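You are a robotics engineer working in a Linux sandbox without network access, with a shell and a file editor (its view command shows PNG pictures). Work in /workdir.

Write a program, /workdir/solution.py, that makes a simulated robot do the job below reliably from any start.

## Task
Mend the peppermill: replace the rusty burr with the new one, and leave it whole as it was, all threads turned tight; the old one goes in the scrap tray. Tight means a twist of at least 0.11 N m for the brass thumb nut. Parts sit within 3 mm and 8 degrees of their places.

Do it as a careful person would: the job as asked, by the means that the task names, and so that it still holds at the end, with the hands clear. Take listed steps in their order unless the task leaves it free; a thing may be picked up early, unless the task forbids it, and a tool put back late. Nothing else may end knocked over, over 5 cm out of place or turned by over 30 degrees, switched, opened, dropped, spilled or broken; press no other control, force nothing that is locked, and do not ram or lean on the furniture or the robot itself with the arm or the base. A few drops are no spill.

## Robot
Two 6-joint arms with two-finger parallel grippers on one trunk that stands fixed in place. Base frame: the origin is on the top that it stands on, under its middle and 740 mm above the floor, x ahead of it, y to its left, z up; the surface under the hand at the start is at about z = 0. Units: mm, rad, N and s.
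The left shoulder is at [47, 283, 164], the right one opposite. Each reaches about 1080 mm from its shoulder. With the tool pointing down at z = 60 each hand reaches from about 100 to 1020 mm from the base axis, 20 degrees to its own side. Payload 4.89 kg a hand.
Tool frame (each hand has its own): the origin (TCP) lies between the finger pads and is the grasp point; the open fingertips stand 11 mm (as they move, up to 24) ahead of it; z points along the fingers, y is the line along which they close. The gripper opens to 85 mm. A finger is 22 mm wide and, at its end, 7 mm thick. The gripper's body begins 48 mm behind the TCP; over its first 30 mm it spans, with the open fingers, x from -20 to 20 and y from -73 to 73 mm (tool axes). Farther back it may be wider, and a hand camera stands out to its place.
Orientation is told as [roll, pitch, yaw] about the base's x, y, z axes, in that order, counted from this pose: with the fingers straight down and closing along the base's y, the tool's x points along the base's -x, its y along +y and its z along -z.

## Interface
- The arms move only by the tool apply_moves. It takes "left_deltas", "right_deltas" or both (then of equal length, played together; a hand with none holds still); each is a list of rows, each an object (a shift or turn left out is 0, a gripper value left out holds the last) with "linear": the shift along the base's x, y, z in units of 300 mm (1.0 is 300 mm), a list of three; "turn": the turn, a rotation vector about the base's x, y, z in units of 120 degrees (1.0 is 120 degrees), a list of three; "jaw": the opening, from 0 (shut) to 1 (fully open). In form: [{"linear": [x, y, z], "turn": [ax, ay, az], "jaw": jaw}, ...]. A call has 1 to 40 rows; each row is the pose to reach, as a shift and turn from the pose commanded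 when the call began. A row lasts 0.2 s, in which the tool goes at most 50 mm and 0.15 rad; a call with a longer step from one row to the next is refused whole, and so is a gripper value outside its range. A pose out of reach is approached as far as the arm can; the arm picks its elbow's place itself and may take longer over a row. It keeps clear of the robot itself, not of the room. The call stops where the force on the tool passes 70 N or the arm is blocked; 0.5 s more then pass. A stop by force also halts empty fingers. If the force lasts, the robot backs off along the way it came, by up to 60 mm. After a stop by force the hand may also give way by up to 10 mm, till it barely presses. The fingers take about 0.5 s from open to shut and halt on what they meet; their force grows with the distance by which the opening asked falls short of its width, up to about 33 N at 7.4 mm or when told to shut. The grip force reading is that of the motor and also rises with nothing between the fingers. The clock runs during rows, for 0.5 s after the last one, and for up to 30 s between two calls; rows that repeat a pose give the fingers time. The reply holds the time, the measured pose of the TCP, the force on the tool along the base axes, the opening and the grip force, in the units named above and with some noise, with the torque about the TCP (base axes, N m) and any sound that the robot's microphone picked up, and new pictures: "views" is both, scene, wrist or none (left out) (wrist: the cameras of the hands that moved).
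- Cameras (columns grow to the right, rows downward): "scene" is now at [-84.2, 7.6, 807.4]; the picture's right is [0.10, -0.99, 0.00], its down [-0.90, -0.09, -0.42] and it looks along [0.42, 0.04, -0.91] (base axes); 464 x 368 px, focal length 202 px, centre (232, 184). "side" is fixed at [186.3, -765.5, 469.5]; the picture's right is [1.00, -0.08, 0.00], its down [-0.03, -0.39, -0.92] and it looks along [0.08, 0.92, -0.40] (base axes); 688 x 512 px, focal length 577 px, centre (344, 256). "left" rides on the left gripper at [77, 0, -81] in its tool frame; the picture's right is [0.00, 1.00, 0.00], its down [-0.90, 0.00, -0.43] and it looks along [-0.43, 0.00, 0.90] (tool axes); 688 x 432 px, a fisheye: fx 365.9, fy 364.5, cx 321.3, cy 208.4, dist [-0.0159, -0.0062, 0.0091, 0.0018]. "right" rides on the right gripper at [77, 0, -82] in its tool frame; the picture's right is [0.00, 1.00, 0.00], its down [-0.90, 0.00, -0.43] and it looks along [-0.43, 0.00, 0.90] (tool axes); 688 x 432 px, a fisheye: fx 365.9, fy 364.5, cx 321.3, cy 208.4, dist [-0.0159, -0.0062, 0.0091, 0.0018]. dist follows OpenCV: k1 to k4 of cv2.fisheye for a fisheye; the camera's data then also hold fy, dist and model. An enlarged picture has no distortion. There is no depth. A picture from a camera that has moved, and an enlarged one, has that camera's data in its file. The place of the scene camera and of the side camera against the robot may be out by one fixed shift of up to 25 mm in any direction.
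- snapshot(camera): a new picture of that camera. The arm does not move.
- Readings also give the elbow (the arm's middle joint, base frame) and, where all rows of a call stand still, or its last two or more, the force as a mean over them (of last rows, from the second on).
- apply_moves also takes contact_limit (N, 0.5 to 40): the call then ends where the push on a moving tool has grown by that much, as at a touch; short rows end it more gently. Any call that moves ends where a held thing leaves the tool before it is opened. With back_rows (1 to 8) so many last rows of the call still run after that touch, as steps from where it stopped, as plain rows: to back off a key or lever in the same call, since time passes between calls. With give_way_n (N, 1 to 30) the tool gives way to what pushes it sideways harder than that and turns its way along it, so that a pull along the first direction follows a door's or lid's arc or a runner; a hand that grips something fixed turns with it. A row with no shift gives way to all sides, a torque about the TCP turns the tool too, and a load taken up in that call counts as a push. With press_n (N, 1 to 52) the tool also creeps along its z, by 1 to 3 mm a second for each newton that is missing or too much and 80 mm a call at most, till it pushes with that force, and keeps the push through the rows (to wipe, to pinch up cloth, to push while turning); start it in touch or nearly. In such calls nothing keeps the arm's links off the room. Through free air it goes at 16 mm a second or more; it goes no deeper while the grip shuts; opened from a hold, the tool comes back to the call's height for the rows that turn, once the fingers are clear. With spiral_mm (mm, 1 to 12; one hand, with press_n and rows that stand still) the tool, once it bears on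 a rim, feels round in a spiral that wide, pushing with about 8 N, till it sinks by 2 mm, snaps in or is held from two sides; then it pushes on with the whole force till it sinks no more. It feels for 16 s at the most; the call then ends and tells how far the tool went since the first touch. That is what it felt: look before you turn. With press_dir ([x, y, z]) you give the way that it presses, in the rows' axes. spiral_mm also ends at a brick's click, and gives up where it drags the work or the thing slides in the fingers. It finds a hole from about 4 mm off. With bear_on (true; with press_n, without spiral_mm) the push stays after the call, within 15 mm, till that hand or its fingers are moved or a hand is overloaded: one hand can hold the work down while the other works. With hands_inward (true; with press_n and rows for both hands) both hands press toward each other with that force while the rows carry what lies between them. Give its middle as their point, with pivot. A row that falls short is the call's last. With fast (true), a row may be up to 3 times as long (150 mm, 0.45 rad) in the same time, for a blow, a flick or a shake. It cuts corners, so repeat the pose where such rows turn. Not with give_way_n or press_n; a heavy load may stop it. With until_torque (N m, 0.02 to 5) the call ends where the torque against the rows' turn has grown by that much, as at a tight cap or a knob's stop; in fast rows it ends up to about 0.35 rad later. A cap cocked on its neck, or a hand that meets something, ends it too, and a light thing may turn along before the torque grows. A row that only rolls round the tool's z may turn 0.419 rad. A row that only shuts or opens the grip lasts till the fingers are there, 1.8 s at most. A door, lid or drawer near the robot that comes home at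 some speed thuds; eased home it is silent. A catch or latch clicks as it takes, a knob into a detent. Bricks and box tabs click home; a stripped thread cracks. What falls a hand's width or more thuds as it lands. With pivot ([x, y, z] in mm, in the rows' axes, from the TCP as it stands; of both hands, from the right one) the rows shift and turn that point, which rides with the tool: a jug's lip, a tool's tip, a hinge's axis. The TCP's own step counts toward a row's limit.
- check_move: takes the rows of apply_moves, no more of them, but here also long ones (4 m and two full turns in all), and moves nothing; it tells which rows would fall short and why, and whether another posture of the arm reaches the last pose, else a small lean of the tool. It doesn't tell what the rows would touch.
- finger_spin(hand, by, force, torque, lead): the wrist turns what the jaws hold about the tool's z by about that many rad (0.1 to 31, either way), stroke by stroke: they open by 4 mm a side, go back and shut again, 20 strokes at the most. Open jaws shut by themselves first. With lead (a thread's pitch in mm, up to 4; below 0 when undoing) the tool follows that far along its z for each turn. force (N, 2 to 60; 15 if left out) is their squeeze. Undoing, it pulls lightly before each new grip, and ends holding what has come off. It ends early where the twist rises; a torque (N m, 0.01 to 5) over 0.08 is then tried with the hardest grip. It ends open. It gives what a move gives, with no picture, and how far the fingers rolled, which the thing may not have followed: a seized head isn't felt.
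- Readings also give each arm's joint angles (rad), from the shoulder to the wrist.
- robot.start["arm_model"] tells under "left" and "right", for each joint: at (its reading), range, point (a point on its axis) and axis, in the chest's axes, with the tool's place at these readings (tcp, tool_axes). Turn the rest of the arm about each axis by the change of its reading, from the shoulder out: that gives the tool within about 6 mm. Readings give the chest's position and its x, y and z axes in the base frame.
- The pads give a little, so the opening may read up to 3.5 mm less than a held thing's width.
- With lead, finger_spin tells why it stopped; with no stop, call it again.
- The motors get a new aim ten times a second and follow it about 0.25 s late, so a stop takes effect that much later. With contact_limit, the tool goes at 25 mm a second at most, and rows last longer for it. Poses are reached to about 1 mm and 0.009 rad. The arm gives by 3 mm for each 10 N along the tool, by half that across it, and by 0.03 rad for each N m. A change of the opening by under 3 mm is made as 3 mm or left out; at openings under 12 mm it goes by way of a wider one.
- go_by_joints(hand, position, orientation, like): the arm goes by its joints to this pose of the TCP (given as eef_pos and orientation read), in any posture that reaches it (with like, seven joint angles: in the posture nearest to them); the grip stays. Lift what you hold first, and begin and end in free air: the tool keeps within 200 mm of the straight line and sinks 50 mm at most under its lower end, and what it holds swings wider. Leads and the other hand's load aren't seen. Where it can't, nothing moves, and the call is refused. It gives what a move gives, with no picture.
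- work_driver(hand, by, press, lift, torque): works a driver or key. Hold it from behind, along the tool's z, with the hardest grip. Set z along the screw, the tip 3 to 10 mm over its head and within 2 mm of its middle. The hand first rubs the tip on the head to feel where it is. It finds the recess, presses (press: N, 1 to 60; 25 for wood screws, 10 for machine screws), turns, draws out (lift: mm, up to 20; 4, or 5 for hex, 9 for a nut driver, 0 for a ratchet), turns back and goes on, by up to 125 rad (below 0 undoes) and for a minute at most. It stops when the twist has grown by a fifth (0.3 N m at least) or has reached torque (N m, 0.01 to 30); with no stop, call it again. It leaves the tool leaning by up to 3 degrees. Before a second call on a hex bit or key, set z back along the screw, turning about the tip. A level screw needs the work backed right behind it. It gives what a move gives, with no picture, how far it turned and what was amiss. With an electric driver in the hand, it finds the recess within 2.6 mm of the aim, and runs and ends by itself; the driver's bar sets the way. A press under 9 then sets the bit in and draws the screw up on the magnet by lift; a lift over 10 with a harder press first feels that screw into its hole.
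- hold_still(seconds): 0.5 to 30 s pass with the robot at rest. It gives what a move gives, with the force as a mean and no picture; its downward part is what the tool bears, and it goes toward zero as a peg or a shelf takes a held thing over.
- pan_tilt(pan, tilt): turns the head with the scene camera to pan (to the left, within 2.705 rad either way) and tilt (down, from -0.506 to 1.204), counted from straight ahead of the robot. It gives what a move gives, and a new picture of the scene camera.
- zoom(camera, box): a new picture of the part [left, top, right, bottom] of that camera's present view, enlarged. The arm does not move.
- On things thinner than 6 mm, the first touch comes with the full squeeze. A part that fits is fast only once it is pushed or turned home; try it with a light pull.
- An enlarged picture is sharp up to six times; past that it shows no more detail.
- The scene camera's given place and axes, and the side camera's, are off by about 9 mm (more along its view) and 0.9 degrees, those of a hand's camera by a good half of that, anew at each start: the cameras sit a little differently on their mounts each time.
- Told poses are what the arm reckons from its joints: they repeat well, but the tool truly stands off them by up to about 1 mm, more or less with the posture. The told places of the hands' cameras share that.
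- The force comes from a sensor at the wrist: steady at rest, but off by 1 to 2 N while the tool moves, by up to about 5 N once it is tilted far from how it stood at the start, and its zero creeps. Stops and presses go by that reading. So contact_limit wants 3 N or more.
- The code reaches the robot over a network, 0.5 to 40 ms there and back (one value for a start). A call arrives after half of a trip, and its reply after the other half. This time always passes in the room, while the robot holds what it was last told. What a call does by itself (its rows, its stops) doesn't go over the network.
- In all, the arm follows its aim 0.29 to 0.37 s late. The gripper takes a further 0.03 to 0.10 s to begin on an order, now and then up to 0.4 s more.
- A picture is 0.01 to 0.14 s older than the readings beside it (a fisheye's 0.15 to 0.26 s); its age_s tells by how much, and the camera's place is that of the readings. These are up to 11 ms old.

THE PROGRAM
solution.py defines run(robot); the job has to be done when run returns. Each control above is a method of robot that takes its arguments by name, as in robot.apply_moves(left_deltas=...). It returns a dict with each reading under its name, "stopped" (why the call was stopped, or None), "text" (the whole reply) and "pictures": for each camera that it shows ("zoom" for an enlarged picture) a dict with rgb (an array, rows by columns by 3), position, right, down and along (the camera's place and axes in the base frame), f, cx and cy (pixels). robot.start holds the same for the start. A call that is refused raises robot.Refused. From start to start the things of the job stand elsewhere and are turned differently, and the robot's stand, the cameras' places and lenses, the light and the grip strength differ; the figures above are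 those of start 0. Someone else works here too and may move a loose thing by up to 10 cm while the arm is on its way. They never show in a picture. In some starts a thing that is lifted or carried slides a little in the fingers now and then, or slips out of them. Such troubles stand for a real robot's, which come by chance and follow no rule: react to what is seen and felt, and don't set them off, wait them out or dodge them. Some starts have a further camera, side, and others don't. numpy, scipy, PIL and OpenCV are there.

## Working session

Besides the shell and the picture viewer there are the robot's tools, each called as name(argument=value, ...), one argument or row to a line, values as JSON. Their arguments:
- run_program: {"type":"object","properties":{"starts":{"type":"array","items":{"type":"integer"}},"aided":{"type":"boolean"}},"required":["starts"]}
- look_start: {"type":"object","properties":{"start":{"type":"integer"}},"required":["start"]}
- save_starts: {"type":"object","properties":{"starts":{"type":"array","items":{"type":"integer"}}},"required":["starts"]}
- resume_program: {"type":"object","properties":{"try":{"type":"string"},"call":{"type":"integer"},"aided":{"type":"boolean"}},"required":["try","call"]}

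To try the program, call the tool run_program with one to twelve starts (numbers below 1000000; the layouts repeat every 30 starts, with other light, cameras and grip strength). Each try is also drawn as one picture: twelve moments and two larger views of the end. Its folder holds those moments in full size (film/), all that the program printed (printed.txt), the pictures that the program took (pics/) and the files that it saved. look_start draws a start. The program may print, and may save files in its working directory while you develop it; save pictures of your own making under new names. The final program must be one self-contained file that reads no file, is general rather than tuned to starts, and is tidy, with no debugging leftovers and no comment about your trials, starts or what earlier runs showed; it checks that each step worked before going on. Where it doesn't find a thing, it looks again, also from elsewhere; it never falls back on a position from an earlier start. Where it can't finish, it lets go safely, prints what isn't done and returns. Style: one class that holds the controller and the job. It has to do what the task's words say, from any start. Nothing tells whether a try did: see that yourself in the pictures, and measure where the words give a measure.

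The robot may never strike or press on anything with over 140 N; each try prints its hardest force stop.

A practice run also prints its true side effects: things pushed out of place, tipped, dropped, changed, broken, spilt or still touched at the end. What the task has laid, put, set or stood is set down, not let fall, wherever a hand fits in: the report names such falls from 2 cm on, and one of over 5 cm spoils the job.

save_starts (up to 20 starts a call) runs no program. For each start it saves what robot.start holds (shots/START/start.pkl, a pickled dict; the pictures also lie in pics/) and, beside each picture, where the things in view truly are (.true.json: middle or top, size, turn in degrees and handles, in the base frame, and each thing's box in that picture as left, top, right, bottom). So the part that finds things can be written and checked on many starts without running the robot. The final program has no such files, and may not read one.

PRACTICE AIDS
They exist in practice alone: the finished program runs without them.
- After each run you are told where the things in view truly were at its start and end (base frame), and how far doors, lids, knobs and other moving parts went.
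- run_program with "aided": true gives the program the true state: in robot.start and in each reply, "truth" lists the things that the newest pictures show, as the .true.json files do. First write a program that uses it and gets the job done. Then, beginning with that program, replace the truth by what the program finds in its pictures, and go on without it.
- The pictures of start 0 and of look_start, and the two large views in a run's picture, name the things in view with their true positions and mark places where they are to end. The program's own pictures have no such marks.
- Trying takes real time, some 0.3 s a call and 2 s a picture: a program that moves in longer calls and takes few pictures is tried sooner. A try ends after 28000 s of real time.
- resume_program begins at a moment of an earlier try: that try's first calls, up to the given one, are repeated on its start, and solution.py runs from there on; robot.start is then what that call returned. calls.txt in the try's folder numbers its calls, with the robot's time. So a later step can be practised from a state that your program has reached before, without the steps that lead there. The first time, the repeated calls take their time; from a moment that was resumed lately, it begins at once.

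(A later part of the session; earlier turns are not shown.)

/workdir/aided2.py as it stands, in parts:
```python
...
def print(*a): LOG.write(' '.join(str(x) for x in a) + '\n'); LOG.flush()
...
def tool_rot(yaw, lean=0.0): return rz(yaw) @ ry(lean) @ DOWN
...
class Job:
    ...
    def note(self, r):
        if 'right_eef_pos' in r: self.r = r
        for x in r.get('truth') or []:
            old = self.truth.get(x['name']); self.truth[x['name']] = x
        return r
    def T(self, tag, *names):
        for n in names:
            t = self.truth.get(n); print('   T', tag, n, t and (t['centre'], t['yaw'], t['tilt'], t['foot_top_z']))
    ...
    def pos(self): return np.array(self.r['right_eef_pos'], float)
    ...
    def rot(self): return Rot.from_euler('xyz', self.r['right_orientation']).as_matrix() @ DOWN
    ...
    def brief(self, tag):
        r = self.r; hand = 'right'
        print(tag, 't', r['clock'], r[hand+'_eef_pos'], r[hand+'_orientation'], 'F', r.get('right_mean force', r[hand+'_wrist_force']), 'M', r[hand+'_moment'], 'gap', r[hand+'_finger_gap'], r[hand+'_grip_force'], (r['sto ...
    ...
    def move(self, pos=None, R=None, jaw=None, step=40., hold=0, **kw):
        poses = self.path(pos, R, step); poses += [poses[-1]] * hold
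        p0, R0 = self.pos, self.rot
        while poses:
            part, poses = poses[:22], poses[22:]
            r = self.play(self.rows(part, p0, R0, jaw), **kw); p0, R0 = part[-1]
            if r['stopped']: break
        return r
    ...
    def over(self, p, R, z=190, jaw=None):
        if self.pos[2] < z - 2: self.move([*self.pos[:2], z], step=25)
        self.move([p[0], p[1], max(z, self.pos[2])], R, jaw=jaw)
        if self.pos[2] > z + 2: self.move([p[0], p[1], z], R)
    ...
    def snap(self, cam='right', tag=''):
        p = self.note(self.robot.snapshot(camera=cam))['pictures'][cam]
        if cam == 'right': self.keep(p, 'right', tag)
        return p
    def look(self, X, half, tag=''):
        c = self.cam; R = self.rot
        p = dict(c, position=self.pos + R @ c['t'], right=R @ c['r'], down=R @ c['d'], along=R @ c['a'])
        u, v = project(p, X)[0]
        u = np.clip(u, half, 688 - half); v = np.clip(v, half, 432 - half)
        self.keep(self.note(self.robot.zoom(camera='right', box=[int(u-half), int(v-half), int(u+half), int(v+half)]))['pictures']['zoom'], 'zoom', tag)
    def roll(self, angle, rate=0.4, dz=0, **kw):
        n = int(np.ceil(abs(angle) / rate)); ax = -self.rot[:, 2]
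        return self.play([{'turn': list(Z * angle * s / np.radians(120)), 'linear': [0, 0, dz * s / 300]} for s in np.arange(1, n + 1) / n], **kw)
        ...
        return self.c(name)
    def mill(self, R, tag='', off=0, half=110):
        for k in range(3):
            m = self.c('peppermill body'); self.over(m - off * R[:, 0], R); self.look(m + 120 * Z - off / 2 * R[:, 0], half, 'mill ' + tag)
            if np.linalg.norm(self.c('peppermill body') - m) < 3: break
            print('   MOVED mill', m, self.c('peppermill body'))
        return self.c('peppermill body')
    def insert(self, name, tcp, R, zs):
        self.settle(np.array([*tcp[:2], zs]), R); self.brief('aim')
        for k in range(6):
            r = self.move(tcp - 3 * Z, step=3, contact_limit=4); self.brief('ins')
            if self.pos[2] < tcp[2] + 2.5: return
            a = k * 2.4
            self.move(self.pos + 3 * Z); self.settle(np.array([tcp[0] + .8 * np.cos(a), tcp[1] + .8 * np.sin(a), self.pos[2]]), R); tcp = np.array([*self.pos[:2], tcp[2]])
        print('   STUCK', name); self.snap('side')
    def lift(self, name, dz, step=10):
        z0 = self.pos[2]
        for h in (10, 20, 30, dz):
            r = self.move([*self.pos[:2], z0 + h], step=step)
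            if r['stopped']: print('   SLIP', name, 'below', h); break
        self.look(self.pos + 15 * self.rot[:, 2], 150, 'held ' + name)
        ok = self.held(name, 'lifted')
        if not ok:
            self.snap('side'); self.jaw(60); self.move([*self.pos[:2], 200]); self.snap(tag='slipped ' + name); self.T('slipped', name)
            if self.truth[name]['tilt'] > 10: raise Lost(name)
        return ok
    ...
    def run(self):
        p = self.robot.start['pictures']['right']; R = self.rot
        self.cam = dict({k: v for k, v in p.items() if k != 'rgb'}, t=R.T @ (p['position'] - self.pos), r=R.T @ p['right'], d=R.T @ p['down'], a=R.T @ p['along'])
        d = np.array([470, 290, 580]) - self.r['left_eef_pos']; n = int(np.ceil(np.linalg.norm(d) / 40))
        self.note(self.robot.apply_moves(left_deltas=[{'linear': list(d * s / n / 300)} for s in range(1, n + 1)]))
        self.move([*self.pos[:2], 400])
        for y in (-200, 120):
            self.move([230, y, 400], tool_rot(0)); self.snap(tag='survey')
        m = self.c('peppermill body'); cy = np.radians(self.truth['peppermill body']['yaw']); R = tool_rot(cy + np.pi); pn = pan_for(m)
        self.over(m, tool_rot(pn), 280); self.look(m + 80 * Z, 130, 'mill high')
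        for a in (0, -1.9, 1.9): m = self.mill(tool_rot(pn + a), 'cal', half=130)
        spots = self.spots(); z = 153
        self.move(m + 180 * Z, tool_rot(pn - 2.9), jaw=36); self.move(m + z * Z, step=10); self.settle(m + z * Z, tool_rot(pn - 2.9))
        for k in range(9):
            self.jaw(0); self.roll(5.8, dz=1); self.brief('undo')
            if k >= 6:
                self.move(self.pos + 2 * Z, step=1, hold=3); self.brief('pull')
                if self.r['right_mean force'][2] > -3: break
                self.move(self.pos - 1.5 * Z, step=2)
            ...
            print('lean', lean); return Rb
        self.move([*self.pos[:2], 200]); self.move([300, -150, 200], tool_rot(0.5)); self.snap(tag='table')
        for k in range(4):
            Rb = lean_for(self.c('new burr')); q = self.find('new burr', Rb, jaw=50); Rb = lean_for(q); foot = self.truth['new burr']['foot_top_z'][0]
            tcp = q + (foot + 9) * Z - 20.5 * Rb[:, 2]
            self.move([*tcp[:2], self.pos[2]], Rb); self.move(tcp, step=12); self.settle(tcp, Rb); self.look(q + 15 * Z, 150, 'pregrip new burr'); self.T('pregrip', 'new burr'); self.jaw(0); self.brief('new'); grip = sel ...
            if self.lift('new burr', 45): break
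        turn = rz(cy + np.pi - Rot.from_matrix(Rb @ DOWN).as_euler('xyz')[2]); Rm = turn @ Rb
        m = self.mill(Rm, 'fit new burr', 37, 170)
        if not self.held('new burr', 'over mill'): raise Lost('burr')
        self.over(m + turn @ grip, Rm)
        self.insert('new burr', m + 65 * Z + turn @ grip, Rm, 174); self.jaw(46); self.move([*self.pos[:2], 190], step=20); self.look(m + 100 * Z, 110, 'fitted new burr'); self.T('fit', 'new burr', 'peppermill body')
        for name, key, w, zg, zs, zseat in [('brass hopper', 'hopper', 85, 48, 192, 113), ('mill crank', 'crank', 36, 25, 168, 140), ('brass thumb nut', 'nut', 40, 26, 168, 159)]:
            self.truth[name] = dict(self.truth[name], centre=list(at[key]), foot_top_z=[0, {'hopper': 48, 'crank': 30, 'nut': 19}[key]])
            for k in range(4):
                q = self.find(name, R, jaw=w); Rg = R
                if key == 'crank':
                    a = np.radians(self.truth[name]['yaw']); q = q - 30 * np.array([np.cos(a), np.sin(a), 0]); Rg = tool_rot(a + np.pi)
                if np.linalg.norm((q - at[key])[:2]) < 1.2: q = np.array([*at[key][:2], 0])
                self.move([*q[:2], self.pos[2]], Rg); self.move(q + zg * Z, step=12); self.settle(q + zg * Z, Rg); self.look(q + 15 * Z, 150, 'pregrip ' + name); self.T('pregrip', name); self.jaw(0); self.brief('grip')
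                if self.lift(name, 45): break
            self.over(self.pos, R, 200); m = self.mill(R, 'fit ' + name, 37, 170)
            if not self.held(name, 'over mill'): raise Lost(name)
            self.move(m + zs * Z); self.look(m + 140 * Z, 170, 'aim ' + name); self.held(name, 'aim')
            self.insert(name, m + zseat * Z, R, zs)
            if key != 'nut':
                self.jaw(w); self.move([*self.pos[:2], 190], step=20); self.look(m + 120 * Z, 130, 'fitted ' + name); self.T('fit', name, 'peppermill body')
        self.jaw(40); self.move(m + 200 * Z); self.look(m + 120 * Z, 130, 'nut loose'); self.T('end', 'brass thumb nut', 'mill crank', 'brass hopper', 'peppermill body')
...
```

View /workdir/v/a.png

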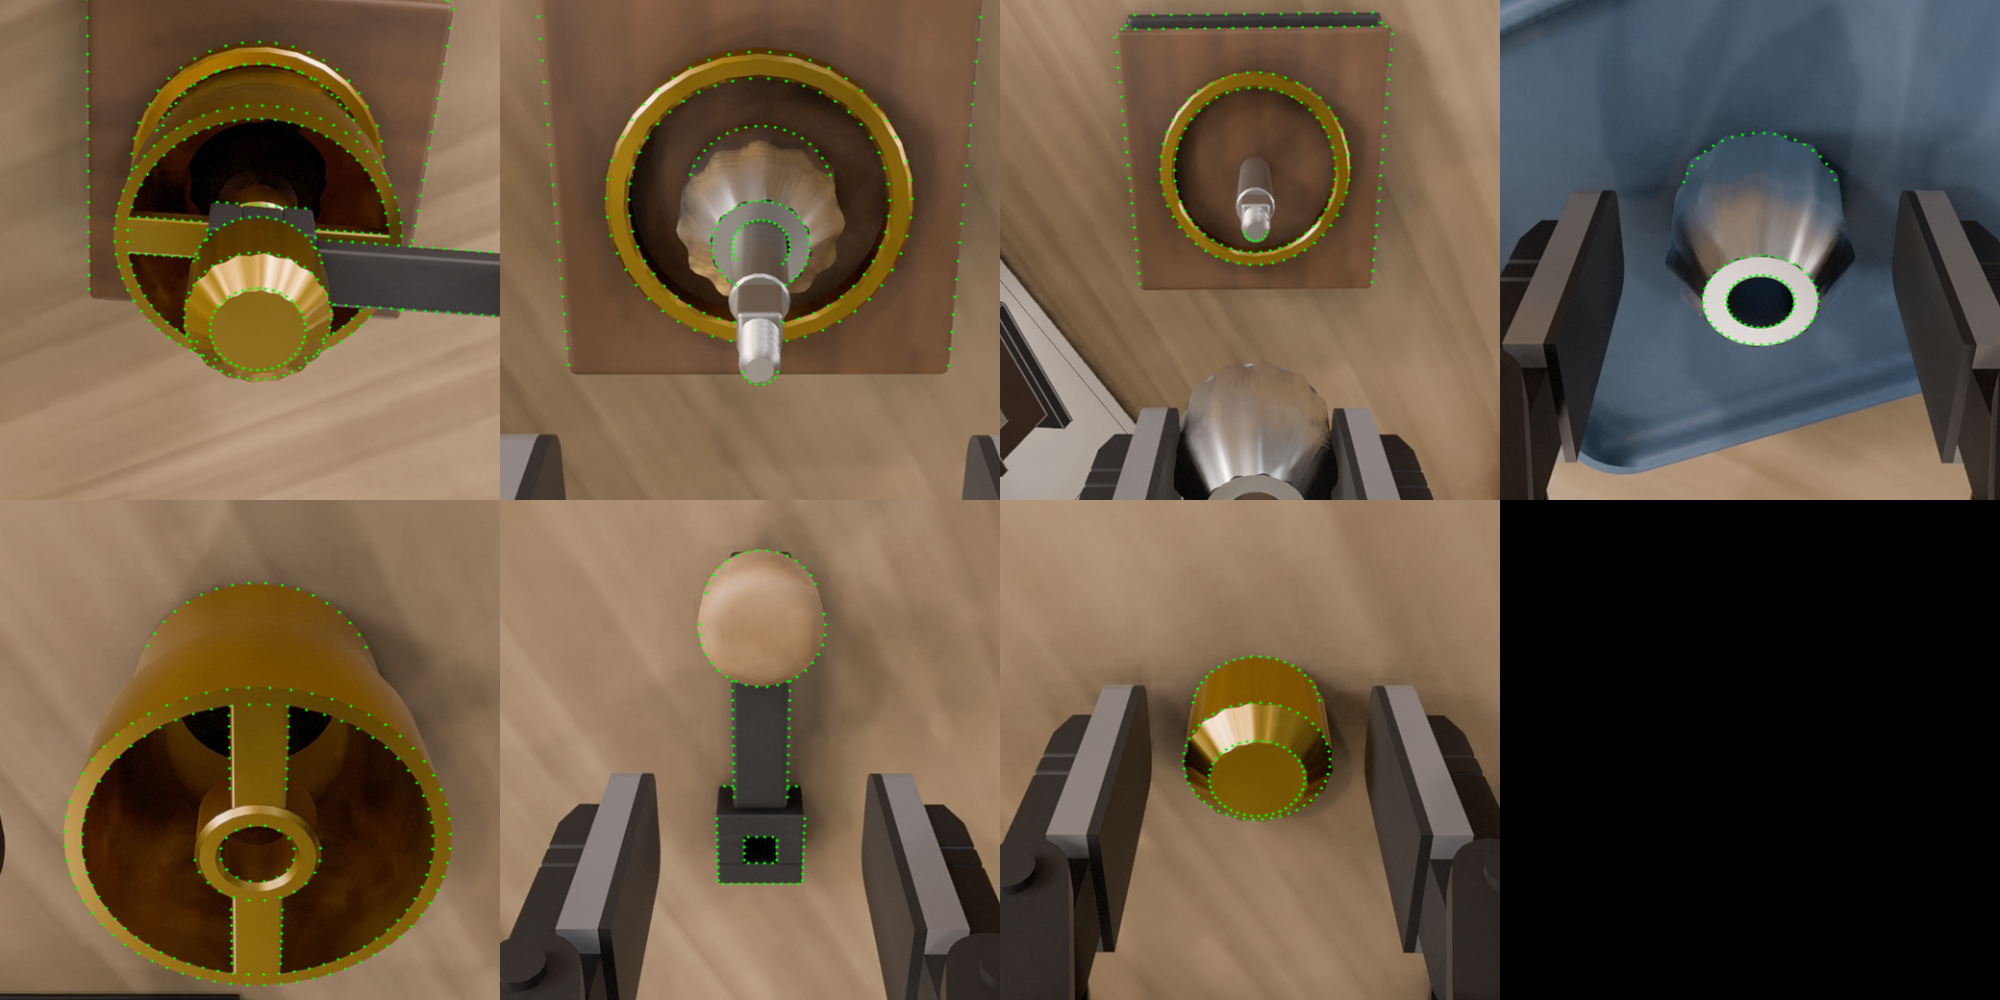

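```bash
cd /workdir; python3 - <<'E'
s = open('aided2.py').read()
s = s.replace("""    def look(self, X, half, tag=''):
""", """    def look(self, X, half, tag='', wait=True):
        if wait: self.note(self.robot.hold_still(seconds=0.6))
""")
s = s.replace("""        p = self.note(self.robot.snapshot(camera=cam))['pictures'][cam]""", """        self.note(self.robot.hold_still(seconds=0.6)); p = self.note(self.robot.snapshot(camera=cam))['pictures'][cam]""")
s = s.replace("""        for y in (-200, 120):
            self.move([230, y, 400], tool_rot(0)); self.snap(tag='survey')""", """        for y in (-250, 0, 230):
            self.move([260, y, 400], tool_rot(0)); self.snap(tag='survey')""")
s = s.replace("""        self.over(m, tool_rot(pn), 280); self.look(m + 80 * Z, 130, 'mill high')
        for a in (0, -1.9, 1.9): m = self.mill(tool_rot(pn + a), 'cal', half=130)""", """        for k in (1, -1):
            self.over(m + k * 70 * tool_rot(pn)[:, 1], tool_rot(pn), 280)
            if k < 0: self.look(m + 80 * Z, 110, 'early', wait=False)
            self.look(m + 80 * Z, 110, 'mill high')
        for a in (0, 2, -2):
            self.over(m, tool_rot(pn + a)); self.look(m + 90 * Z, 150, 'mill cal')""")
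s = s.replace("""            a = k * 2.4
""", """            if k == 0 and name != 'brass thumb nut':
                self.T('before spiral', name, 'peppermill body')
                r = self.robot.apply_moves(right_deltas=[{}] * 5, press_n=6, spiral_mm=3, press_dir=[0, 0, -1]); self.note(r); self.brief('SPIRAL ' + name); print('   ', r['text'].split('head pan')[1][:600]); self.look(self.pos + 15 * self.rot[:, 2], 150, 'spiral ' + name); self.T('after spiral', name, 'peppermill body')
                if self.pos[2] < tcp[2] + 2.5: return
                tcp = np.array([*self.pos[:2], tcp[2]]); continue
            a = k * 2.4
""")
s = s.replace("'crank', 36, 25, 168, 140", "'crank', 36, 28, 168, 141").replace("'nut', 40, 26, 168, 159", "'nut', 40, 28, 170, 161")
s = s.replace("self.look(m + 120 * Z - off / 2 * R[:, 0], half, 'mill ' + tag)", "self.look(m + 105 * Z - off / 2 * R[:, 0], half, 'mill ' + tag)").replace("off=0, half=110", "off=0, half=140").replace("37, 170)", "37, 190)")
s = s.replace("self.look(self.pos + 15 * self.rot[:, 2], 150, 'held ' + name)", "self.lookheld(name)")
s = s.replace("""    def roll(self""", """    def lookheld(self, name):
        if name == 'mill crank': self.look(self.pos + 10 * self.rot[:, 2] + 35 * self.rot[:, 0], 210, 'held ' + name)
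        else: self.look(self.pos + 5 * self.rot[:, 2], 150 if name == 'brass hopper' else 100, 'held ' + name)
    def roll(self""")
s = s.replace("self.look(q + 15 * Z, 150, 'pregrip ' + name)", "self.look(q + 15 * Z + (35 * Rg[:, 0] if key == 'crank' else 0), 210 if key == 'crank' else 150, 'pregrip ' + name)")
open('aided3.py', 'w').write(s)
E
cp aided3.py solution.py
```

```text
(no output)
```

run_program(
  starts=[13,14,15,16,17,18,21,22,23,24],
  aided=true,
)

```text
start 13: the program ran to its end; ended at 401 s after 334 calls; force stops 0; side effects: none; picture: runs/015_start13/film.png
truly, at the start (base frame, mm): peppermill body middle [285.0, -1.0, 69.0], turned -134.0 degrees; new burr middle [251.0, -347.0, 19.0], turned -104.0 degrees; brass hopper middle [285.0, -1.0, 89.0], turned -134.0 degrees; mill crank middle [264.0, -23.0, 130.0], turned -134.0 degrees; brass thumb nut middle [285.0, -1.0, 137.0], turned -134.0 degrees; rusty burr middle [285.0, -1.0, 79.0], turned -134.0 degrees; mill scrap top [402.0, 269.0, 4.0], turned -91.0 degrees; peppermill leaflet middle [542.0, -105.0, 133.0], turned -85.0 degrees; scrap tray middle [402.0, 269.0, 11.0], turned -91.0 degrees
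truly, at the end (base frame, mm): peppermill body middle [285.0, -1.0, 69.0], turned -134.0 degrees; new burr middle [285.0, -1.0, 79.0], turned -80.0 degrees; brass hopper middle [285.0, -1.0, 89.0], turned -134.0 degrees; mill crank middle [263.0, -24.0, 128.0], turned -134.0 degrees; brass thumb nut middle [285.0, -1.0, 142.0], turned -139.0 degrees; rusty burr middle [401.0, 269.0, 18.0], turned -76.0 degrees; mill scrap top [402.0, 269.0, 4.0], turned -91.0 degrees; peppermill leaflet middle [542.0, -105.0, 133.0], turned -85.0 degrees; scrap tray middle [402.0, 269.0, 11.0], turned -91.0 degrees; blue spares tray middle [251.0, -347.0, 6.0], turned -104.0 degrees

start 14: the program ran to its end; ended at 402 s after 361 calls; force stops 0; side effects: none; picture: runs/015_start14/film.png
truly, at the start (base frame, mm): peppermill body middle [341.0, 38.0, 69.0], turned -124.0 degrees; new burr middle [276.0, -285.0, 19.0], turned -82.0 degrees; brass hopper middle [341.0, 38.0, 89.0], turned -124.0 degrees; mill crank middle [324.0, 13.0, 130.0], turned -124.0 degrees; brass thumb nut middle [341.0, 38.0, 137.0], turned -124.0 degrees; rusty burr middle [341.0, 38.0, 79.0], turned -124.0 degrees; mill scrap top [290.0, 325.0, 4.0], turned -65.0 degrees; peppermill leaflet middle [556.0, -15.0, 133.0], turned -98.0 degrees; scrap tray middle [290.0, 325.0, 11.0], turned -65.0 degrees
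truly, at the end (base frame, mm): peppermill body middle [341.0, 38.0, 69.0], turned -124.0 degrees; new burr middle [341.0, 37.0, 79.0], turned -55.0 degrees; brass hopper middle [340.0, 38.0, 89.0], turned -131.0 degrees; mill crank middle [323.0, 12.0, 128.0], turned -124.0 degrees; brass thumb nut middle [341.0, 38.0, 143.0], turned -111.0 degrees; rusty burr middle [290.0, 325.0, 18.0], turned -76.0 degrees; mill scrap top [290.0, 325.0, 4.0], turned -65.0 degrees; peppermill leaflet middle [556.0, -15.0, 133.0], turned -98.0 degrees; scrap tray middle [290.0, 325.0, 11.0], turned -65.0 degrees; blue spares tray middle [276.0, -285.0, 6.0], turned -82.0 degrees

start 15: the program ran to its end; ended at 366 s after 316 calls; force stops 0; side effects: none; picture: runs/015_start15/film.png
truly, at the start (base frame, mm): peppermill body middle [227.0, 40.0, 69.0], turned -107.0 degrees; new burr middle [229.0, -313.0, 19.0], turned -70.0 degrees; brass hopper middle [227.0, 40.0, 89.0], turned -107.0 degrees; mill crank middle [218.0, 10.0, 130.0], turned -107.0 degrees; brass thumb nut middle [227.0, 40.0, 137.0], turned -107.0 degrees; rusty burr middle [227.0, 40.0, 79.0], turned -107.0 degrees; mill scrap top [221.0, 284.0, 4.0], turned -71.0 degrees; peppermill leaflet middle [506.0, 12.0, 133.0], turned -89.0 degrees
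truly, at the end (base frame, mm): peppermill body middle [227.0, 39.0, 69.0], turned -108.0 degrees; new burr middle [227.0, 40.0, 79.0], turned -30.0 degrees; brass hopper middle [227.0, 40.0, 89.0], turned -108.0 degrees; mill crank middle [217.0, 10.0, 128.0], turned -108.0 degrees; brass thumb nut middle [227.0, 39.0, 142.0], turned -92.0 degrees; rusty burr middle [221.0, 283.0, 18.0], turned -80.0 degrees; mill scrap top [221.0, 284.0, 4.0], turned -71.0 degrees; peppermill leaflet middle [506.0, 12.0, 133.0], turned -89.0 degrees; scrap tray middle [221.0, 284.0, 11.0], turned -71.0 degrees; blue spares tray middle [229.0, -313.0, 6.0], turned -70.0 degrees

start 16: the program ran to its end; ended at 344 s after 295 calls; force stops 0; side effects: none; picture: runs/015_start16/film.png
truly, at the start (base frame, mm): peppermill body middle [280.0, -9.0, 69.0], turned -51.0 degrees; new burr middle [380.0, -233.0, 19.0], turned -61.0 degrees; brass hopper middle [280.0, -9.0, 89.0], turned -51.0 degrees; mill crank middle [299.0, -33.0, 130.0], turned -51.0 degrees; brass thumb nut middle [280.0, -9.0, 137.0], turned -51.0 degrees; rusty burr middle [280.0, -9.0, 79.0], turned -51.0 degrees; mill scrap top [340.0, 219.0, 4.0], turned -67.0 degrees; peppermill leaflet middle [603.0, -122.0, 133.0], turned -88.0 degrees; scrap tray middle [340.0, 219.0, 11.0], turned -67.0 degrees; blue spares tray middle [380.0, -233.0, 6.0], turned -61.0 degrees
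truly, at the end (base frame, mm): peppermill body middle [279.0, -9.0, 69.0], turned -51.0 degrees; new burr middle [280.0, -9.0, 79.0], turned 38.0 degrees; brass hopper middle [280.0, -9.0, 89.0], turned -51.0 degrees; mill crank middle [299.0, -33.0, 128.0], turned -51.0 degrees; brass thumb nut middle [279.0, -9.0, 143.0], turned 26.0 degrees; rusty burr middle [340.0, 219.0, 18.0], turned -76.0 degrees; mill scrap top [340.0, 219.0, 4.0], turned -67.0 degrees; scrap tray middle [340.0, 219.0, 11.0], turned -67.0 degrees; blue spares tray middle [380.0, -233.0, 6.0], turned -61.0 degrees; peppermill leaflet middle [603.0, -122.0, 133.0], turned -88.0 degrees

start 17: the program ran to its end; ended at 387 s after 338 calls; force stops 0; side effects: none; picture: runs/015_start17/film.png
truly, at the start (base frame, mm): peppermill body middle [277.0, -77.0, 69.0], turned -83.0 degrees; new burr middle [203.0, -376.0, 19.0], turned -90.0 degrees; brass hopper middle [277.0, -77.0, 89.0], turned -83.0 degrees; mill crank middle [280.0, -107.0, 130.0], turned -83.0 degrees; brass thumb nut middle [277.0, -77.0, 137.0], turned -83.0 degrees; rusty burr middle [277.0, -77.0, 79.0], turned -83.0 degrees; mill scrap top [210.0, 242.0, 4.0], turned -113.0 degrees; peppermill leaflet middle [465.0, 6.0, 133.0], turned -94.0 degrees; blue spares tray middle [203.0, -376.0, 6.0], turned -90.0 degrees
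truly, at the end (base frame, mm): peppermill body middle [276.0, -76.0, 69.0], turned -83.0 degrees; new burr middle [276.0, -76.0, 79.0], turned -9.0 degrees; brass hopper middle [276.0, -77.0, 89.0], turned -83.0 degrees; mill crank middle [280.0, -107.0, 128.0], turned -83.0 degrees; brass thumb nut middle [276.0, -77.0, 142.0], turned -31.0 degrees; rusty burr middle [209.0, 243.0, 18.0], turned -76.0 degrees; mill scrap top [210.0, 242.0, 4.0], turned -113.0 degrees; peppermill leaflet middle [465.0, 6.0, 133.0], turned -94.0 degrees; blue spares tray middle [203.0, -376.0, 6.0], turned -90.0 degrees; scrap tray middle [210.0, 242.0, 11.0], turned -113.0 degrees
truly, parts that move: cream tart box lid flap turns from 90 (shut) to 0 (open) degrees: 0 at the start, 0 to 0 on the way, 0 at the end

start 18: the program ran to its end; ended at 269 s after 207 calls; force stops 0; side effects: none; picture: runs/015_start18/film.png
truly, at the start (base frame, mm): peppermill body middle [393.0, -78.0, 69.0], turned -121.0 degrees; new burr middle [336.0, -405.0, 19.0], turned -74.0 degrees; brass hopper middle [393.0, -78.0, 89.0], turned -121.0 degrees; mill crank middle [378.0, -105.0, 130.0], turned -121.0 degrees; brass thumb nut middle [393.0, -78.0, 137.0], turned -121.0 degrees; rusty burr middle [393.0, -78.0, 79.0], turned -121.0 degrees; mill scrap top [258.0, 121.0, 4.0], turned -98.0 degrees; peppermill leaflet middle [577.0, -108.0, 133.0], turned -91.0 degrees; blue spares tray middle [336.0, -405.0, 6.0], turned -74.0 degrees; scrap tray middle [258.0, 121.0, 11.0], turned -98.0 degrees
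truly, at the end (base frame, mm): peppermill body middle [393.0, -78.0, 69.0], turned -121.0 degrees; new burr middle [336.0, -405.0, 19.0], turned -72.0 degrees; brass hopper middle [330.0, -220.0, 24.0], turned -117.0 degrees; mill crank middle [224.0, -76.0, 15.0], turned -121.0 degrees; brass thumb nut middle [390.0, 79.0, 10.0], turned -100.0 degrees; rusty burr middle [258.0, 121.0, 18.0], turned -76.0 degrees; mill scrap top [258.0, 121.0, 4.0], turned -98.0 degrees; peppermill leaflet middle [577.0, -108.0, 133.0], turned -91.0 degrees; scrap tray middle [258.0, 121.0, 11.0], turned -98.0 degrees; blue spares tray middle [336.0, -405.0, 6.0], turned -74.0 degrees

start 21: the program ran to its end; ended at 393 s after 316 calls; force stops 0; side effects: none; picture: runs/015_start21/film.png
truly, at the start (base frame, mm): peppermill body middle [236.0, 93.0, 69.0], turned -37.0 degrees; new burr middle [251.0, -244.0, 19.0], turned -91.0 degrees; brass hopper middle [236.0, 93.0, 89.0], turned -37.0 degrees; mill crank middle [260.0, 74.0, 130.0], turned -37.0 degrees; brass thumb nut middle [236.0, 93.0, 137.0], turned -37.0 degrees; rusty burr middle [236.0, 93.0, 79.0], turned -37.0 degrees; mill scrap top [266.0, 332.0, 4.0], turned -96.0 degrees; peppermill leaflet middle [551.0, 131.0, 133.0], turned -99.0 degrees
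truly, at the end (base frame, mm): peppermill body middle [236.0, 94.0, 69.0], turned -37.0 degrees; new burr middle [236.0, 94.0, 79.0], turned 10.0 degrees; brass hopper middle [235.0, 95.0, 89.0], turned -38.0 degrees; mill crank middle [261.0, 75.0, 128.0], turned -37.0 degrees; brass thumb nut middle [236.0, 94.0, 142.0], turned 39.0 degrees; rusty burr middle [267.0, 332.0, 18.0], turned -76.0 degrees; mill scrap top [266.0, 332.0, 4.0], turned -96.0 degrees; scrap tray middle [266.0, 332.0, 11.0], turned -96.0 degrees; peppermill leaflet middle [551.0, 131.0, 133.0], turned -99.0 degrees; blue spares tray middle [251.0, -244.0, 6.0], turned -91.0 degrees

start 22: the program ran to its end; ended at 395 s after 340 calls; force stops 0; side effects: none; picture: runs/015_start22/film.png
truly, at the start (base frame, mm): peppermill body middle [164.0, 48.0, 69.0], turned -35.0 degrees; new burr middle [223.0, -324.0, 19.0], turned -72.0 degrees; brass hopper middle [164.0, 48.0, 89.0], turned -35.0 degrees; mill crank middle [189.0, 30.0, 130.0], turned -35.0 degrees; brass thumb nut middle [164.0, 48.0, 137.0], turned -35.0 degrees; rusty burr middle [164.0, 48.0, 79.0], turned -35.0 degrees; mill scrap top [317.0, 292.0, 4.0], turned -63.0 degrees; peppermill leaflet middle [435.0, -79.0, 133.0], turned -90.0 degrees; scrap tray middle [317.0, 292.0, 11.0], turned -63.0 degrees
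truly, at the end (base frame, mm): peppermill body middle [164.0, 48.0, 69.0], turned -35.0 degrees; new burr middle [164.0, 48.0, 79.0], turned 42.0 degrees; brass hopper middle [164.0, 48.0, 89.0], turned -36.0 degrees; mill crank middle [189.0, 30.0, 128.0], turned -35.0 degrees; brass thumb nut middle [241.0, 71.0, 14.0], turned 42.0 degrees; rusty burr middle [317.0, 292.0, 18.0], turned -72.0 degrees; mill scrap top [317.0, 292.0, 4.0], turned -63.0 degrees; peppermill leaflet middle [435.0, -79.0, 133.0], turned -90.0 degrees; scrap tray middle [317.0, 292.0, 11.0], turned -63.0 degrees; blue spares tray middle [223.0, -324.0, 6.0], turned -72.0 degrees

start 23: the program ran to its end; ended at 459 s after 408 calls; force stops 2, the hardest at 84 N; side effects: none; picture: runs/015_start23/film.png
truly, at the start (base frame, mm): peppermill body middle [301.0, -27.0, 69.0], turned -82.0 degrees; new burr middle [284.0, -292.0, 19.0], turned -73.0 degrees; brass hopper middle [301.0, -27.0, 89.0], turned -82.0 degrees; mill crank middle [305.0, -57.0, 130.0], turned -82.0 degrees; brass thumb nut middle [301.0, -27.0, 137.0], turned -82.0 degrees; rusty burr middle [301.0, -27.0, 79.0], turned -82.0 degrees; mill scrap top [332.0, 259.0, 4.0], turned -65.0 degrees; peppermill leaflet middle [489.0, -90.0, 133.0], turned -88.0 degrees; scrap tray middle [332.0, 259.0, 11.0], turned -65.0 degrees; blue spares tray middle [284.0, -292.0, 6.0], turned -73.0 degrees
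truly, at the end (base frame, mm): peppermill body middle [302.0, -27.0, 69.0], turned -82.0 degrees; new burr middle [301.0, -27.0, 79.0], turned -6.0 degrees; brass hopper middle [248.0, 52.0, 28.0], turned -9.0 degrees; mill crank middle [307.0, -58.0, 128.0], turned -82.0 degrees; brass thumb nut middle [375.0, 11.0, 13.0], turned 82.0 degrees; rusty burr middle [332.0, 259.0, 18.0], turned -75.0 degrees; mill scrap top [332.0, 259.0, 4.0], turned -65.0 degrees; peppermill leaflet middle [490.0, -90.0, 133.0], turned -88.0 degrees; blue spares tray middle [284.0, -292.0, 6.0], turned -73.0 degrees; scrap tray middle [332.0, 259.0, 11.0], turned -65.0 degrees

start 24: the program ran to its end; ended at 427 s after 365 calls; force stops 0; side effects: none; picture: runs/015_start24/film.png
truly, at the start (base frame, mm): peppermill body middle [217.0, -21.0, 69.0], turned -85.0 degrees; new burr middle [233.0, -274.0, 19.0], turned -84.0 degrees; brass hopper middle [217.0, -21.0, 89.0], turned -85.0 degrees; mill crank middle [219.0, -52.0, 130.0], turned -85.0 degrees; brass thumb nut middle [217.0, -21.0, 137.0], turned -85.0 degrees; rusty burr middle [217.0, -21.0, 79.0], turned -85.0 degrees; mill scrap top [193.0, 261.0, 4.0], turned -107.0 degrees; peppermill leaflet middle [464.0, 2.0, 133.0], turned -94.0 degrees; blue spares tray middle [233.0, -274.0, 6.0], turned -84.0 degrees
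truly, at the end (base frame, mm): peppermill body middle [217.0, -20.0, 69.0], turned -85.0 degrees; new burr middle [216.0, -20.0, 79.0], turned -30.0 degrees; brass hopper middle [216.0, -20.0, 89.0], turned -86.0 degrees; mill crank middle [220.0, -51.0, 128.0], turned -85.0 degrees; brass thumb nut middle [352.0, -97.0, 16.0], turned -1.0 degrees; rusty burr middle [223.0, 261.0, 18.0], turned -77.0 degrees; mill scrap top [193.0, 261.0, 4.0], turned -107.0 degrees; peppermill leaflet middle [466.0, 2.0, 133.0], turned -93.0 degrees; blue spares tray middle [233.0, -274.0, 6.0], turned -84.0 degrees; scrap tray middle [193.0, 261.0, 11.0], turned -107.0 degrees
```

```bash
cd /workdir; for k in 18 22 23 24 14; do echo == $k; grep -v "stops so far" runs/015_start$k/log.txt | grep -E "MOVED|SLIP|LOST|STUCK|thud|slipped|T (fit|end)|force on|left the" | cut -c1-190 | head -16; done; echo; grep -h -A3 SPIRAL runs/015_start*/log.txt | grep -v "^    , tilt" | cut -c1-230 | head -50
```

```text
== 18
put t 129.9 [390.1, 79.6, 27.0] [0.004, 0.005, 1.031] F [0.6, 1.4, 0.7] M [-0.13, 0.06, -0.01] gap 24.8 35.0 stopped in row 7 (right hand): the force on the tool changed
put t 153.1 [239.4, -50.0, 29.2] [0.005, 0.002, 1.035] F [0.0, 0.2, -0.6] M [-0.01, -0.02, 0.0] gap 19.6 35.0 stopped in row 7 (right hand): the force on the tool changed
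put t 181.9 [330.1, -219.9, 49.8] [-0.002, -0.004, 1.03] F [-0.1, 0.3, -1.3] M [-0.04, -0.02, 0.0] gap 58.0 33.7 stopped in row 7 (right hand): the force on the tool changed
   !! 202.4 [392.6, -78.3, 189.5] 6.9 ['heard: thud', 'stopped in row 7 (right hand): the held thing left the tool; the commanded pose is now the measured one']
   SLIP rusty burr below 95
   T slipped rusty burr ([393.0, -78.0, 79.0], -120.0, 0, [65.0, 92.0])
put t 236.4 [257.9, 121.3, 34.4] [0.002, 0.004, 1.815] F [0.2, -0.2, 1.2] M [0.02, -0.01, -0.03] gap 32.1 34.7 stopped in row 8 (right hand): the force on the tool changed
   !! 265.0 [335.6, -405.0, 155.0] 0.0 ['stopped in row 4 (right hand): the held thing left the tool; the commanded pose is now the measured one']
LOST burr
== 22
put t 121.0 [100.4, -100.0, 26.2] [0.002, 0.0, 2.527] F [-0.4, -0.1, 0.5] M [0.0, -0.05, 0.0] gap 24.5 25.3 stopped in row 7 (right hand): the force on the tool changed
put t 145.8 [259.7, 169.9, 29.1] [0.002, 0.005, 2.529] F [-0.3, 0.4, -0.1] M [-0.04, -0.01, -0.01] gap 19.7 24.2 stopped in row 8 (right hand): the force on the tool changed
put t 174.9 [210.5, -100.6, 48.6] [0.005, 0.0, 2.529] F [-0.3, 0.0, -1.3] M [0.02, -0.03, 0.0] gap 58.1 24.2 stopped in row 7 (right hand): the force on the tool changed
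put t 199.8 [316.8, 292.2, 34.6] [0.002, 0.0, 1.813] F [-0.5, 0.3, 1.1] M [0.02, -0.06, 0.01] gap 31.9 24.3 stopped in row 7 (right hand): the force on the tool changed
ins t 238.9 [160.4, 50.9, 153.8] [-0.002, 0.21, 2.532] F [-1.8, -0.5, -1.8] M [0.04, -0.01, 0.02] gap 31.2 25.1 stopped in row 9 (right hand): the force on the tool changed
   T fit new burr ([164.0, 48.0, 79.0], 42.0, 0, [65.0, 92.0])
   T fit peppermill body ([164.0, 48.0, 69.0], -35.0, 0, [0.0, 137.0])
ins t 286.8 [163.9, 48.0, 112.9] [0.003, 0.003, 2.529] F [-0.6, -0.2, -0.9] M [0.04, -0.06, 0.0] gap 58.1 24.5 stopped in row 6 (right hand): the force on the tool changed
   T fit brass hopper ([164.0, 48.0, 89.0], -35.0, 0, [65.0, 113.0])
   T fit peppermill body ([164.0, 48.0, 69.0], -35.0, 0, [0.0, 137.0])
   MOVED mill crank [259.7 169.9   0. ] [284. 153.   0.] at height 120  t 295.1 -35.0
ins t 322.6 [164.4, 48.0, 164.0] [-0.002, 0.003, 2.538] F [0.0, -0.3, -0.1] M [0.01, -0.03, 0.0] gap 19.7 24.9 stopped in row 3 (right hand): the force on the tool changed
   T fit mill crank ([189.0, 30.0, 128.0], -35.0, 5, [110.0, 146.0])
   T fit peppermill body ([164.0, 48.0, 69.0], -35.0, 0, [0.0, 137.0])
   MOVED brass thumb nut [ 100.4 -100.     0. ] [ 65. -28.   0.] at height 49  t 339.6 42.0
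ins t 367.6 [163.4, 48.0, 165.7] [-0.002, 0.0, 2.531] F [-1.4, 0.4, 1.0] M [-0.04, -0.04, 0.0] gap 24.5 25.2 stopped in row 4 (right hand): the force on the tool changed
== 23
put t 116.1 [290.4, 130.9, 26.5] [-0.002, -0.004, 1.707] F [0.6, -0.4, 1.0] M [0.03, 0.08, 0.02] gap 24.4 41.9 stopped in row 7 (right hand): the force on the tool changed
put t 138.8 [180.2, 69.9, 29.5] [-0.005, 0.004, 1.714] F [-0.1, -0.3, -0.1] M [0.05, -0.02, 0.01] gap 19.5 41.9 stopped in row 6 (right hand): the force on the tool changed
put t 169.0 [170.0, -109.8, 48.6] [0.002, 0.0, 1.712] F [0.0, -0.9, -1.7] M [0.12, 0.01, 0.03] gap 58.0 42.0 stopped in row 7 (right hand): the force on the tool changed
put t 193.6 [332.2, 259.1, 34.4] [-0.004, 0.0, 1.815] F [-0.1, -0.4, 0.7] M [0.04, 0.0, 0.02] gap 31.9 41.3 stopped in row 8 (right hand): the force on the tool changed
ins t 230.7 [300.9, -26.9, 156.5] [0.0, 0.002, 1.709] F [-0.2, -0.1, -1.6] M [0.02, -0.02, 0.0] gap 30.9 42.0 stopped in row 8 (right hand): the force on the tool changed
   T fit new burr ([301.0, -26.0, 79.0], -6.0, 0, [65.0, 92.0])
   T fit peppermill body ([301.0, -27.0, 69.0], -82.0, 0, [0.0, 137.0])
ins t 272.6 [300.7, -27.6, 190.5] [0.002, 0.003, 1.71] F [0.2, 0.3, -2.7] M [-0.06, 0.01, 0.01] gap 58.0 41.9 stopped in row 3 (right hand): the force on the tool changed
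ins t 292.2 [297.9, -25.2, 185.9] [0.003, 0.012, 1.707] F [-0.2, 0.9, -1.9] M [0.04, -0.04, 0.0] gap 58.0 41.9 stopped in row 2 (right hand): the force on the tool changed
ins t 295.1 [296.8, -24.5, 186.3] [-0.003, -0.004, 1.716] F [-0.4, -0.1, -2.5] M [-0.01, -0.05, 0.01] gap 58.0 41.9 stopped in row 3 (right hand): the force on the tool changed
ins t 298.2 [297.1, -25.8, 185.9] [-0.004, -0.003, 1.707] F [-1.1, -0.3, -1.6] M [0.01, -0.16, 0.02] gap 58.0 41.6 stopped in row 3 (right hand): the force on the tool changed
ins t 303.1 [297.0, -24.6, 186.0] [-0.005, -0.001, 1.707] F [-0.6, -0.5, -3.1] M [0.04, -0.08, 0.02] gap 58.0 41.9 stopped in row 3 (right hand): the force on the tool changed
ins t 308.2 [295.8, -24.2, 185.7] [0.003, 0.002, 1.707] F [-0.9, -0.7, -2.8] M [0.06, -0.13, 0.02] gap 58.0 40.9 stopped in row 3 (right hand): the force on the tool changed
   STUCK brass hopper
   T fit brass hopper ([231.0, 44.0, 24.0], 58.0, 0, [0.0, 48.0])
   T fit peppermill body ([301.0, -27.0, 69.0], -82.0, 0, [0.0, 137.0])
== 24
put t 125.3 [259.9, 130.6, 26.4] [0.003, -0.004, 1.656] F [-0.4, 0.1, 0.7] M [0.0, -0.11, 0.03] gap 23.9 23.3 stopped in row 8 (right hand): the force on the tool changed
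put t 148.7 [130.0, -150.0, 29.6] [0.003, 0.001, 1.655] F [0.0, 0.1, -0.8] M [-0.02, -0.02, 0.02] gap 19.9 22.7 stopped in row 7 (right hand): the force on the tool changed
put t 177.3 [120.0, 99.7, 48.5] [-0.002, 0.002, 1.658] F [-0.3, 0.1, -1.8] M [-0.04, -0.06, 0.03] gap 58.0 22.9 stopped in row 8 (right hand): the force on the tool changed
put t 209.8 [222.8, 261.3, 34.3] [-0.003, -0.005, 1.815] F [0.1, 0.3, 0.2] M [-0.04, -0.03, 0.02] gap 31.9 22.7 stopped in row 7 (right hand): the force on the tool changed
ins t 250.9 [216.2, -17.0, 154.4] [-0.002, 0.211, 1.655] F [-0.4, -0.2, -1.4] M [-0.01, -0.1, 0.01] gap 31.9 23.0 stopped in row 9 (right hand): the force on the tool changed
   T fit new burr ([217.0, -21.0, 79.0], -30.0, 0, [65.0, 92.0])
   T fit peppermill body ([217.0, -21.0, 69.0], -85.0, 0, [0.0, 137.0])
ins t 301.0 [216.6, -20.9, 113.4] [0.003, -0.001, 1.655] F [-0.2, 0.3, -1.7] M [-0.07, -0.05, 0.05] gap 58.0 22.3 stopped in row 6 (right hand): the force on the tool changed
   T fit brass hopper ([217.0, -21.0, 89.0], -86.0, 0, [65.0, 113.0])
   T fit peppermill body ([217.0, -21.0, 69.0], -85.0, 0, [0.0, 137.0])
   MOVED mill crank [ 130. -150.    0.] [ 133. -180.    0.] at height 120  t 309.7 -86.0
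ins t 336.9 [217.4, -20.3, 153.7] [0.004, -0.002, 1.658] F [-0.4, 1.2, -0.8] M [-0.01, -0.06, 0.01] gap 19.9 22.7 stopped in row 7 (right hand): the force on the tool changed
ins t 345.6 [216.4, -19.9, 144.0] [-0.002, 0.004, 1.656] F [0.0, 0.0, 0.5] M [0.02, -0.05, 0.02] gap 19.9 22.8 stopped in row 2 (right hand): the force on the tool changed
ins t 350.9 [216.3, -19.6, 143.9] [-0.002, 0.002, 1.653] F [3.3, -0.7, -0.5] M [-0.02, -0.14, 0.02] gap 19.9 23.3 stopped in row 3 (right hand): the force on the tool changed
ins t 356.1 [216.4, -19.9, 143.8] [0.002, 0.002, 1.66] F [0.6, 0.3, 0.4] M [-0.02, -0.06, 0.01] gap 19.9 22.6 stopped in row 3 (right hand): the force on the tool changed
ins t 360.3 [216.9, -19.4, 143.7] [0.001, 0.002, 1.651] F [0.1, 0.1, 0.7] M [-0.01, -0.01, 0.03] gap 19.9 22.7 stopped in row 3 (right hand): the force on the tool changed
== 14
put t 120.7 [189.6, -0.6, 26.4] [0.002, -0.005, 0.981] F [-0.6, 0.2, 0.5] M [-0.04, -0.1, 0.0] gap 24.4 24.9 stopped in row 7 (right hand): the force on the tool changed
put t 144.7 [270.5, -99.8, 29.3] [0.004, -0.006, 0.974] F [0.0, 0.1, -0.7] M [0.03, -0.02, 0.0] gap 19.6 25.0 stopped in row 8 (right hand): the force on the tool changed
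put t 174.2 [309.6, 189.4, 48.5] [-0.007, 0.002, 0.972] F [-0.7, 0.4, -2.1] M [-0.04, -0.1, 0.01] gap 58.0 25.1 stopped in row 7 (right hand): the force on the tool changed
put t 197.8 [289.8, 325.0, 34.5] [-0.005, -0.003, 1.815] F [0.2, 0.1, 0.1] M [-0.01, 0.0, 0.01] gap 32.1 24.6 stopped in row 8 (right hand): the force on the tool changed
   !! 224.6 [275.2, -285.2, 79.5] 21.1 ['stopped in row 2 (right hand): the held thing left the tool; the commanded pose is now the measured one']
   SLIP new burr below 45
   T slipped new burr ([275.0, -285.0, 19.0], -79.0, 0, [5.0, 32.0])
ins t 262.5 [341.3, 38.4, 94.4] [0.003, 0.0, 0.979] F [0.4, 0.2, 0.2] M [0.01, 0.03, 0.01] gap 31.6 25.2 stopped in row 6 (right hand): the force on the tool changed
   T fit new burr ([341.0, 38.0, 79.0], -55.0, 0, [65.0, 92.0])
   T fit peppermill body ([341.0, 38.0, 69.0], -124.0, 0, [0.0, 137.0])
ins t 298.2 [341.0, 38.6, 117.5] [0.004, 0.004, 0.981] F [-0.2, -0.2, -2.1] M [0.05, -0.02, 0.01] gap 57.5 23.8 stopped in row 6 (right hand): the force on the tool changed
ins t 304.1 [340.2, 36.9, 117.2] [0.0, -0.005, 0.983] F [0.1, 0.5, -1.3] M [-0.05, 0.02, -0.01] gap 57.5 24.3 stopped in row 2 (right hand): the force on the tool changed
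ins t 307.1 [339.6, 37.3, 117.1] [0.0, -0.005, 0.983] F [0.6, 0.2, -1.8] M [-0.01, 0.05, 0.0] gap 57.5 23.8 stopped in row 4 (right hand): the force on the tool changed
ins t 310.1 [340.2, 36.9, 117.4] [0.004, 0.007, 0.974] F [0.5, 0.5, -1.6] M [-0.04, 0.07, 0.01] gap 57.5 23.8 stopped in row 3 (right hand): the force on the tool changed
ins t 315.0 [340.8, 36.8, 116.9] [-0.003, 0.004, 0.983] F [0.2, 0.6, -1.2] M [-0.08, 0.06, -0.01] gap 57.5 23.9 stopped in row 3 (right hand): the force on the tool changed
ins t 318.1 [339.9, 37.1, 117.0] [0.002, -0.005, 0.974] F [0.9, 0.6, -1.4] M [-0.08, 0.13, 0.0] gap 57.5 23.9 stopped in row 4 (right hand): the force on the tool changed

SPIRAL new burr t 258.2 [287.7, 0.7, 93.6] [0.002, 0.206, 0.81] F [-0.26, -1.97, 3.11] M [0.15, -0.08, 0.0] gap 31.7 19.4 stopped in row 5 (right hand): it sank and bears again, or i
stopped in row 5 (right hand): it sank and bears again, or is held from two sides; the commanded pose is now the measured one
   T after spiral new burr ([285.0, -2.0, 79.0], -80.0, 0, [65.0, 92.0])
--
SPIRAL mill crank t 338.1 [285.0, -1.0, 143.8] [-0.007, 0.011, 0.801] F [-0.98, 0.08, 5.08] M [0.05, 0.04, 0.01] gap 19.8 20.0 stopped in row 5 (right hand): it sank and bears again, or i
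stopped in row 5 (right hand): it sank and bears again, or is held from two sides; the commanded pose is now the measured one
   T after spiral mill crank ([264.0, -23.0, 130.0], -134.0, 0, [115.0, 146.0])
--
SPIRAL brass hopper t 302.1 [340.1, 36.8, 117.4] [0.002, -0.003, 0.983] F [-0.63, 0.07, 3.92] M [-0.05, 0.12, -0.01] gap 57.5 23.6 stopped in row 5 (right hand): it sank and bears again, or i
stopped in row 5 (right hand): it sank and bears again, or is held from two sides; the commanded pose is now the measured one
   T after spiral brass hopper ([341.0, 37.0, 90.0], -130.0, 0, [66.0, 114.0])
--
SPIRAL mill crank t 364.9 [340.3, 37.0, 142.4] [0.002, -0.002, 0.974] F [-0.48, -1.42, 3.17] M [-0.01, 0.09, 0.02] gap 20.0 24.5 stopped in row 5 (right hand): it sank and bears again, or i
stopped in row 5 (right hand): it sank and bears again, or is held from two sides; the commanded pose is now the measured one
   T after spiral mill crank ([324.0, 12.0, 130.0], -124.0, 0, [115.0, 145.0])
--
SPIRAL mill crank t 331.2 [226.7, 39.0, 142.9] [0.0, -0.002, 1.27] F [-0.29, -1.62, 3.62] M [-0.03, 0.03, 0.01] gap 20.0 22.5 stopped in row 5 (right hand): it sank and bears again, or i
stopped in row 5 (right hand): it sank and bears again, or is held from two sides; the commanded pose is now the measured one
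   T after spiral mill crank ([217.0, 10.0, 129.0], -108.0, 2, [112.0, 146.0])
--
SPIRAL mill crank t 310.4 [280.3, -9.5, 142.8] [-0.001, -0.002, 2.246] F [-0.14, -0.57, 3.19] M [-0.08, 0.01, -0.01] gap 20.1 33.9 stopped in row 5 (right hand): it sank and bears again, or i
stopped in row 5 (right hand): it sank and bears again, or is held from two sides; the commanded pose is now the measured one
   T after spiral mill crank ([299.0, -32.0, 130.0], -51.0, 0, [115.0, 145.0])
--
SPIRAL brass hopper t 283.3 [277.7, -76.7, 113.5] [0.004, 0.0, 1.686] F [1.46, 1.05, 2.67] M [-0.04, 0.0, 0.01] gap 58.0 34.8 stopped in row 5 (right hand): it sank and bears again, or i
stopped in row 5 (right hand): it sank and bears again, or is held from two sides; the commanded pose is now the measured one
   T after spiral brass hopper ([277.0, -76.0, 89.0], -83.0, 0, [65.0, 113.0])
--
SPIRAL mill crank t 325.8 [276.3, -77.4, 143.7] [-0.007, -0.01, 1.691] F [0.52, -0.54, 2.85] M [-0.21, -0.07, -0.01] gap 20.0 35.2 stopped in row 5 (right hand): it sank and bears again, or i
stopped in row 5 (right hand): it sank and bears again, or is held from two sides; the commanded pose is now the measured one
   T after spiral mill crank ([280.0, -107.0, 130.0], -83.0, 1, [114.0, 145.0])
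--
SPIRAL brass hopper t 301.1 [235.0, 94.4, 112.8] [0.002, 0.002, 2.494] F [0.12, 0.47, 3.75] M [0.05, -0.05, 0.02] gap 58.0 29.6 stopped in row 5 (right hand): it sank and bears again, or i
stopped in row 5 (right hand): it sank and bears again, or is held from two sides; the commanded pose is now the measured one
   T after spiral brass hopper ([235.0, 95.0, 89.0], -38.0, 0, [65.0, 113.0])
--
SPIRAL mill crank t 358.7 [234.6, 93.9, 142.8] [-0.012, -0.003, 2.503] F [-1.0, 0.12, 4.43] M [0.16, -0.01, 0.03] gap 20.0 29.7 stopped in row 5 (right hand): it sank and bears again, or i
stopped in row 5 (right hand): it sank and bears again, or is held from two sides; the commanded pose is now the measured one
   T after spiral mill crank ([260.0, 76.0, 130.0], -37.0, 0, [115.0, 145.0])
--
SPIRAL new burr t 246.9 [160.2, 50.8, 93.9] [0.002, 0.234, 2.534] F [-1.25, -0.77, 0.46] M [0.04, -0.09, 0.04] gap 31.2 24.6 stopped in row 5 (right hand): it sank and bears again, or i
stopped in row 5 (right hand): it sank and bears again, or is held from two sides; the commanded pose is now the measured one
   T after spiral new burr ([164.0, 48.0, 79.0], 42.0, 0, [65.0, 92.0])
--
SPIRAL mill crank t 327.8 [164.6, 46.9, 143.0] [-0.002, 0.003, 2.538] F [-0.37, -0.87, 3.53] M [-0.01, -0.13, -0.01] gap 19.7 24.7 stopped in row 5 (right hand): it sank and bears again, or i
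stopped in row 5 (right hand): it sank and bears again, or is held from two sides; the commanded pose is now the measured one
   T after spiral mill crank ([189.0, 30.0, 128.0], -35.0, 3, [111.0, 146.0])
--
SPIRAL new burr t 241.1 [300.5, -25.6, 96.2] [0.0, 0.003, 1.709] F [-0.39, 0.27, 0.78] M [0.03, -0.07, 0.0] gap 30.9 41.9 stopped in row 5 (right hand): it sank and bears again, or i
stopped in row 5 (right hand): it sank and bears again, or is held from two sides; the commanded pose is now the measured one
```

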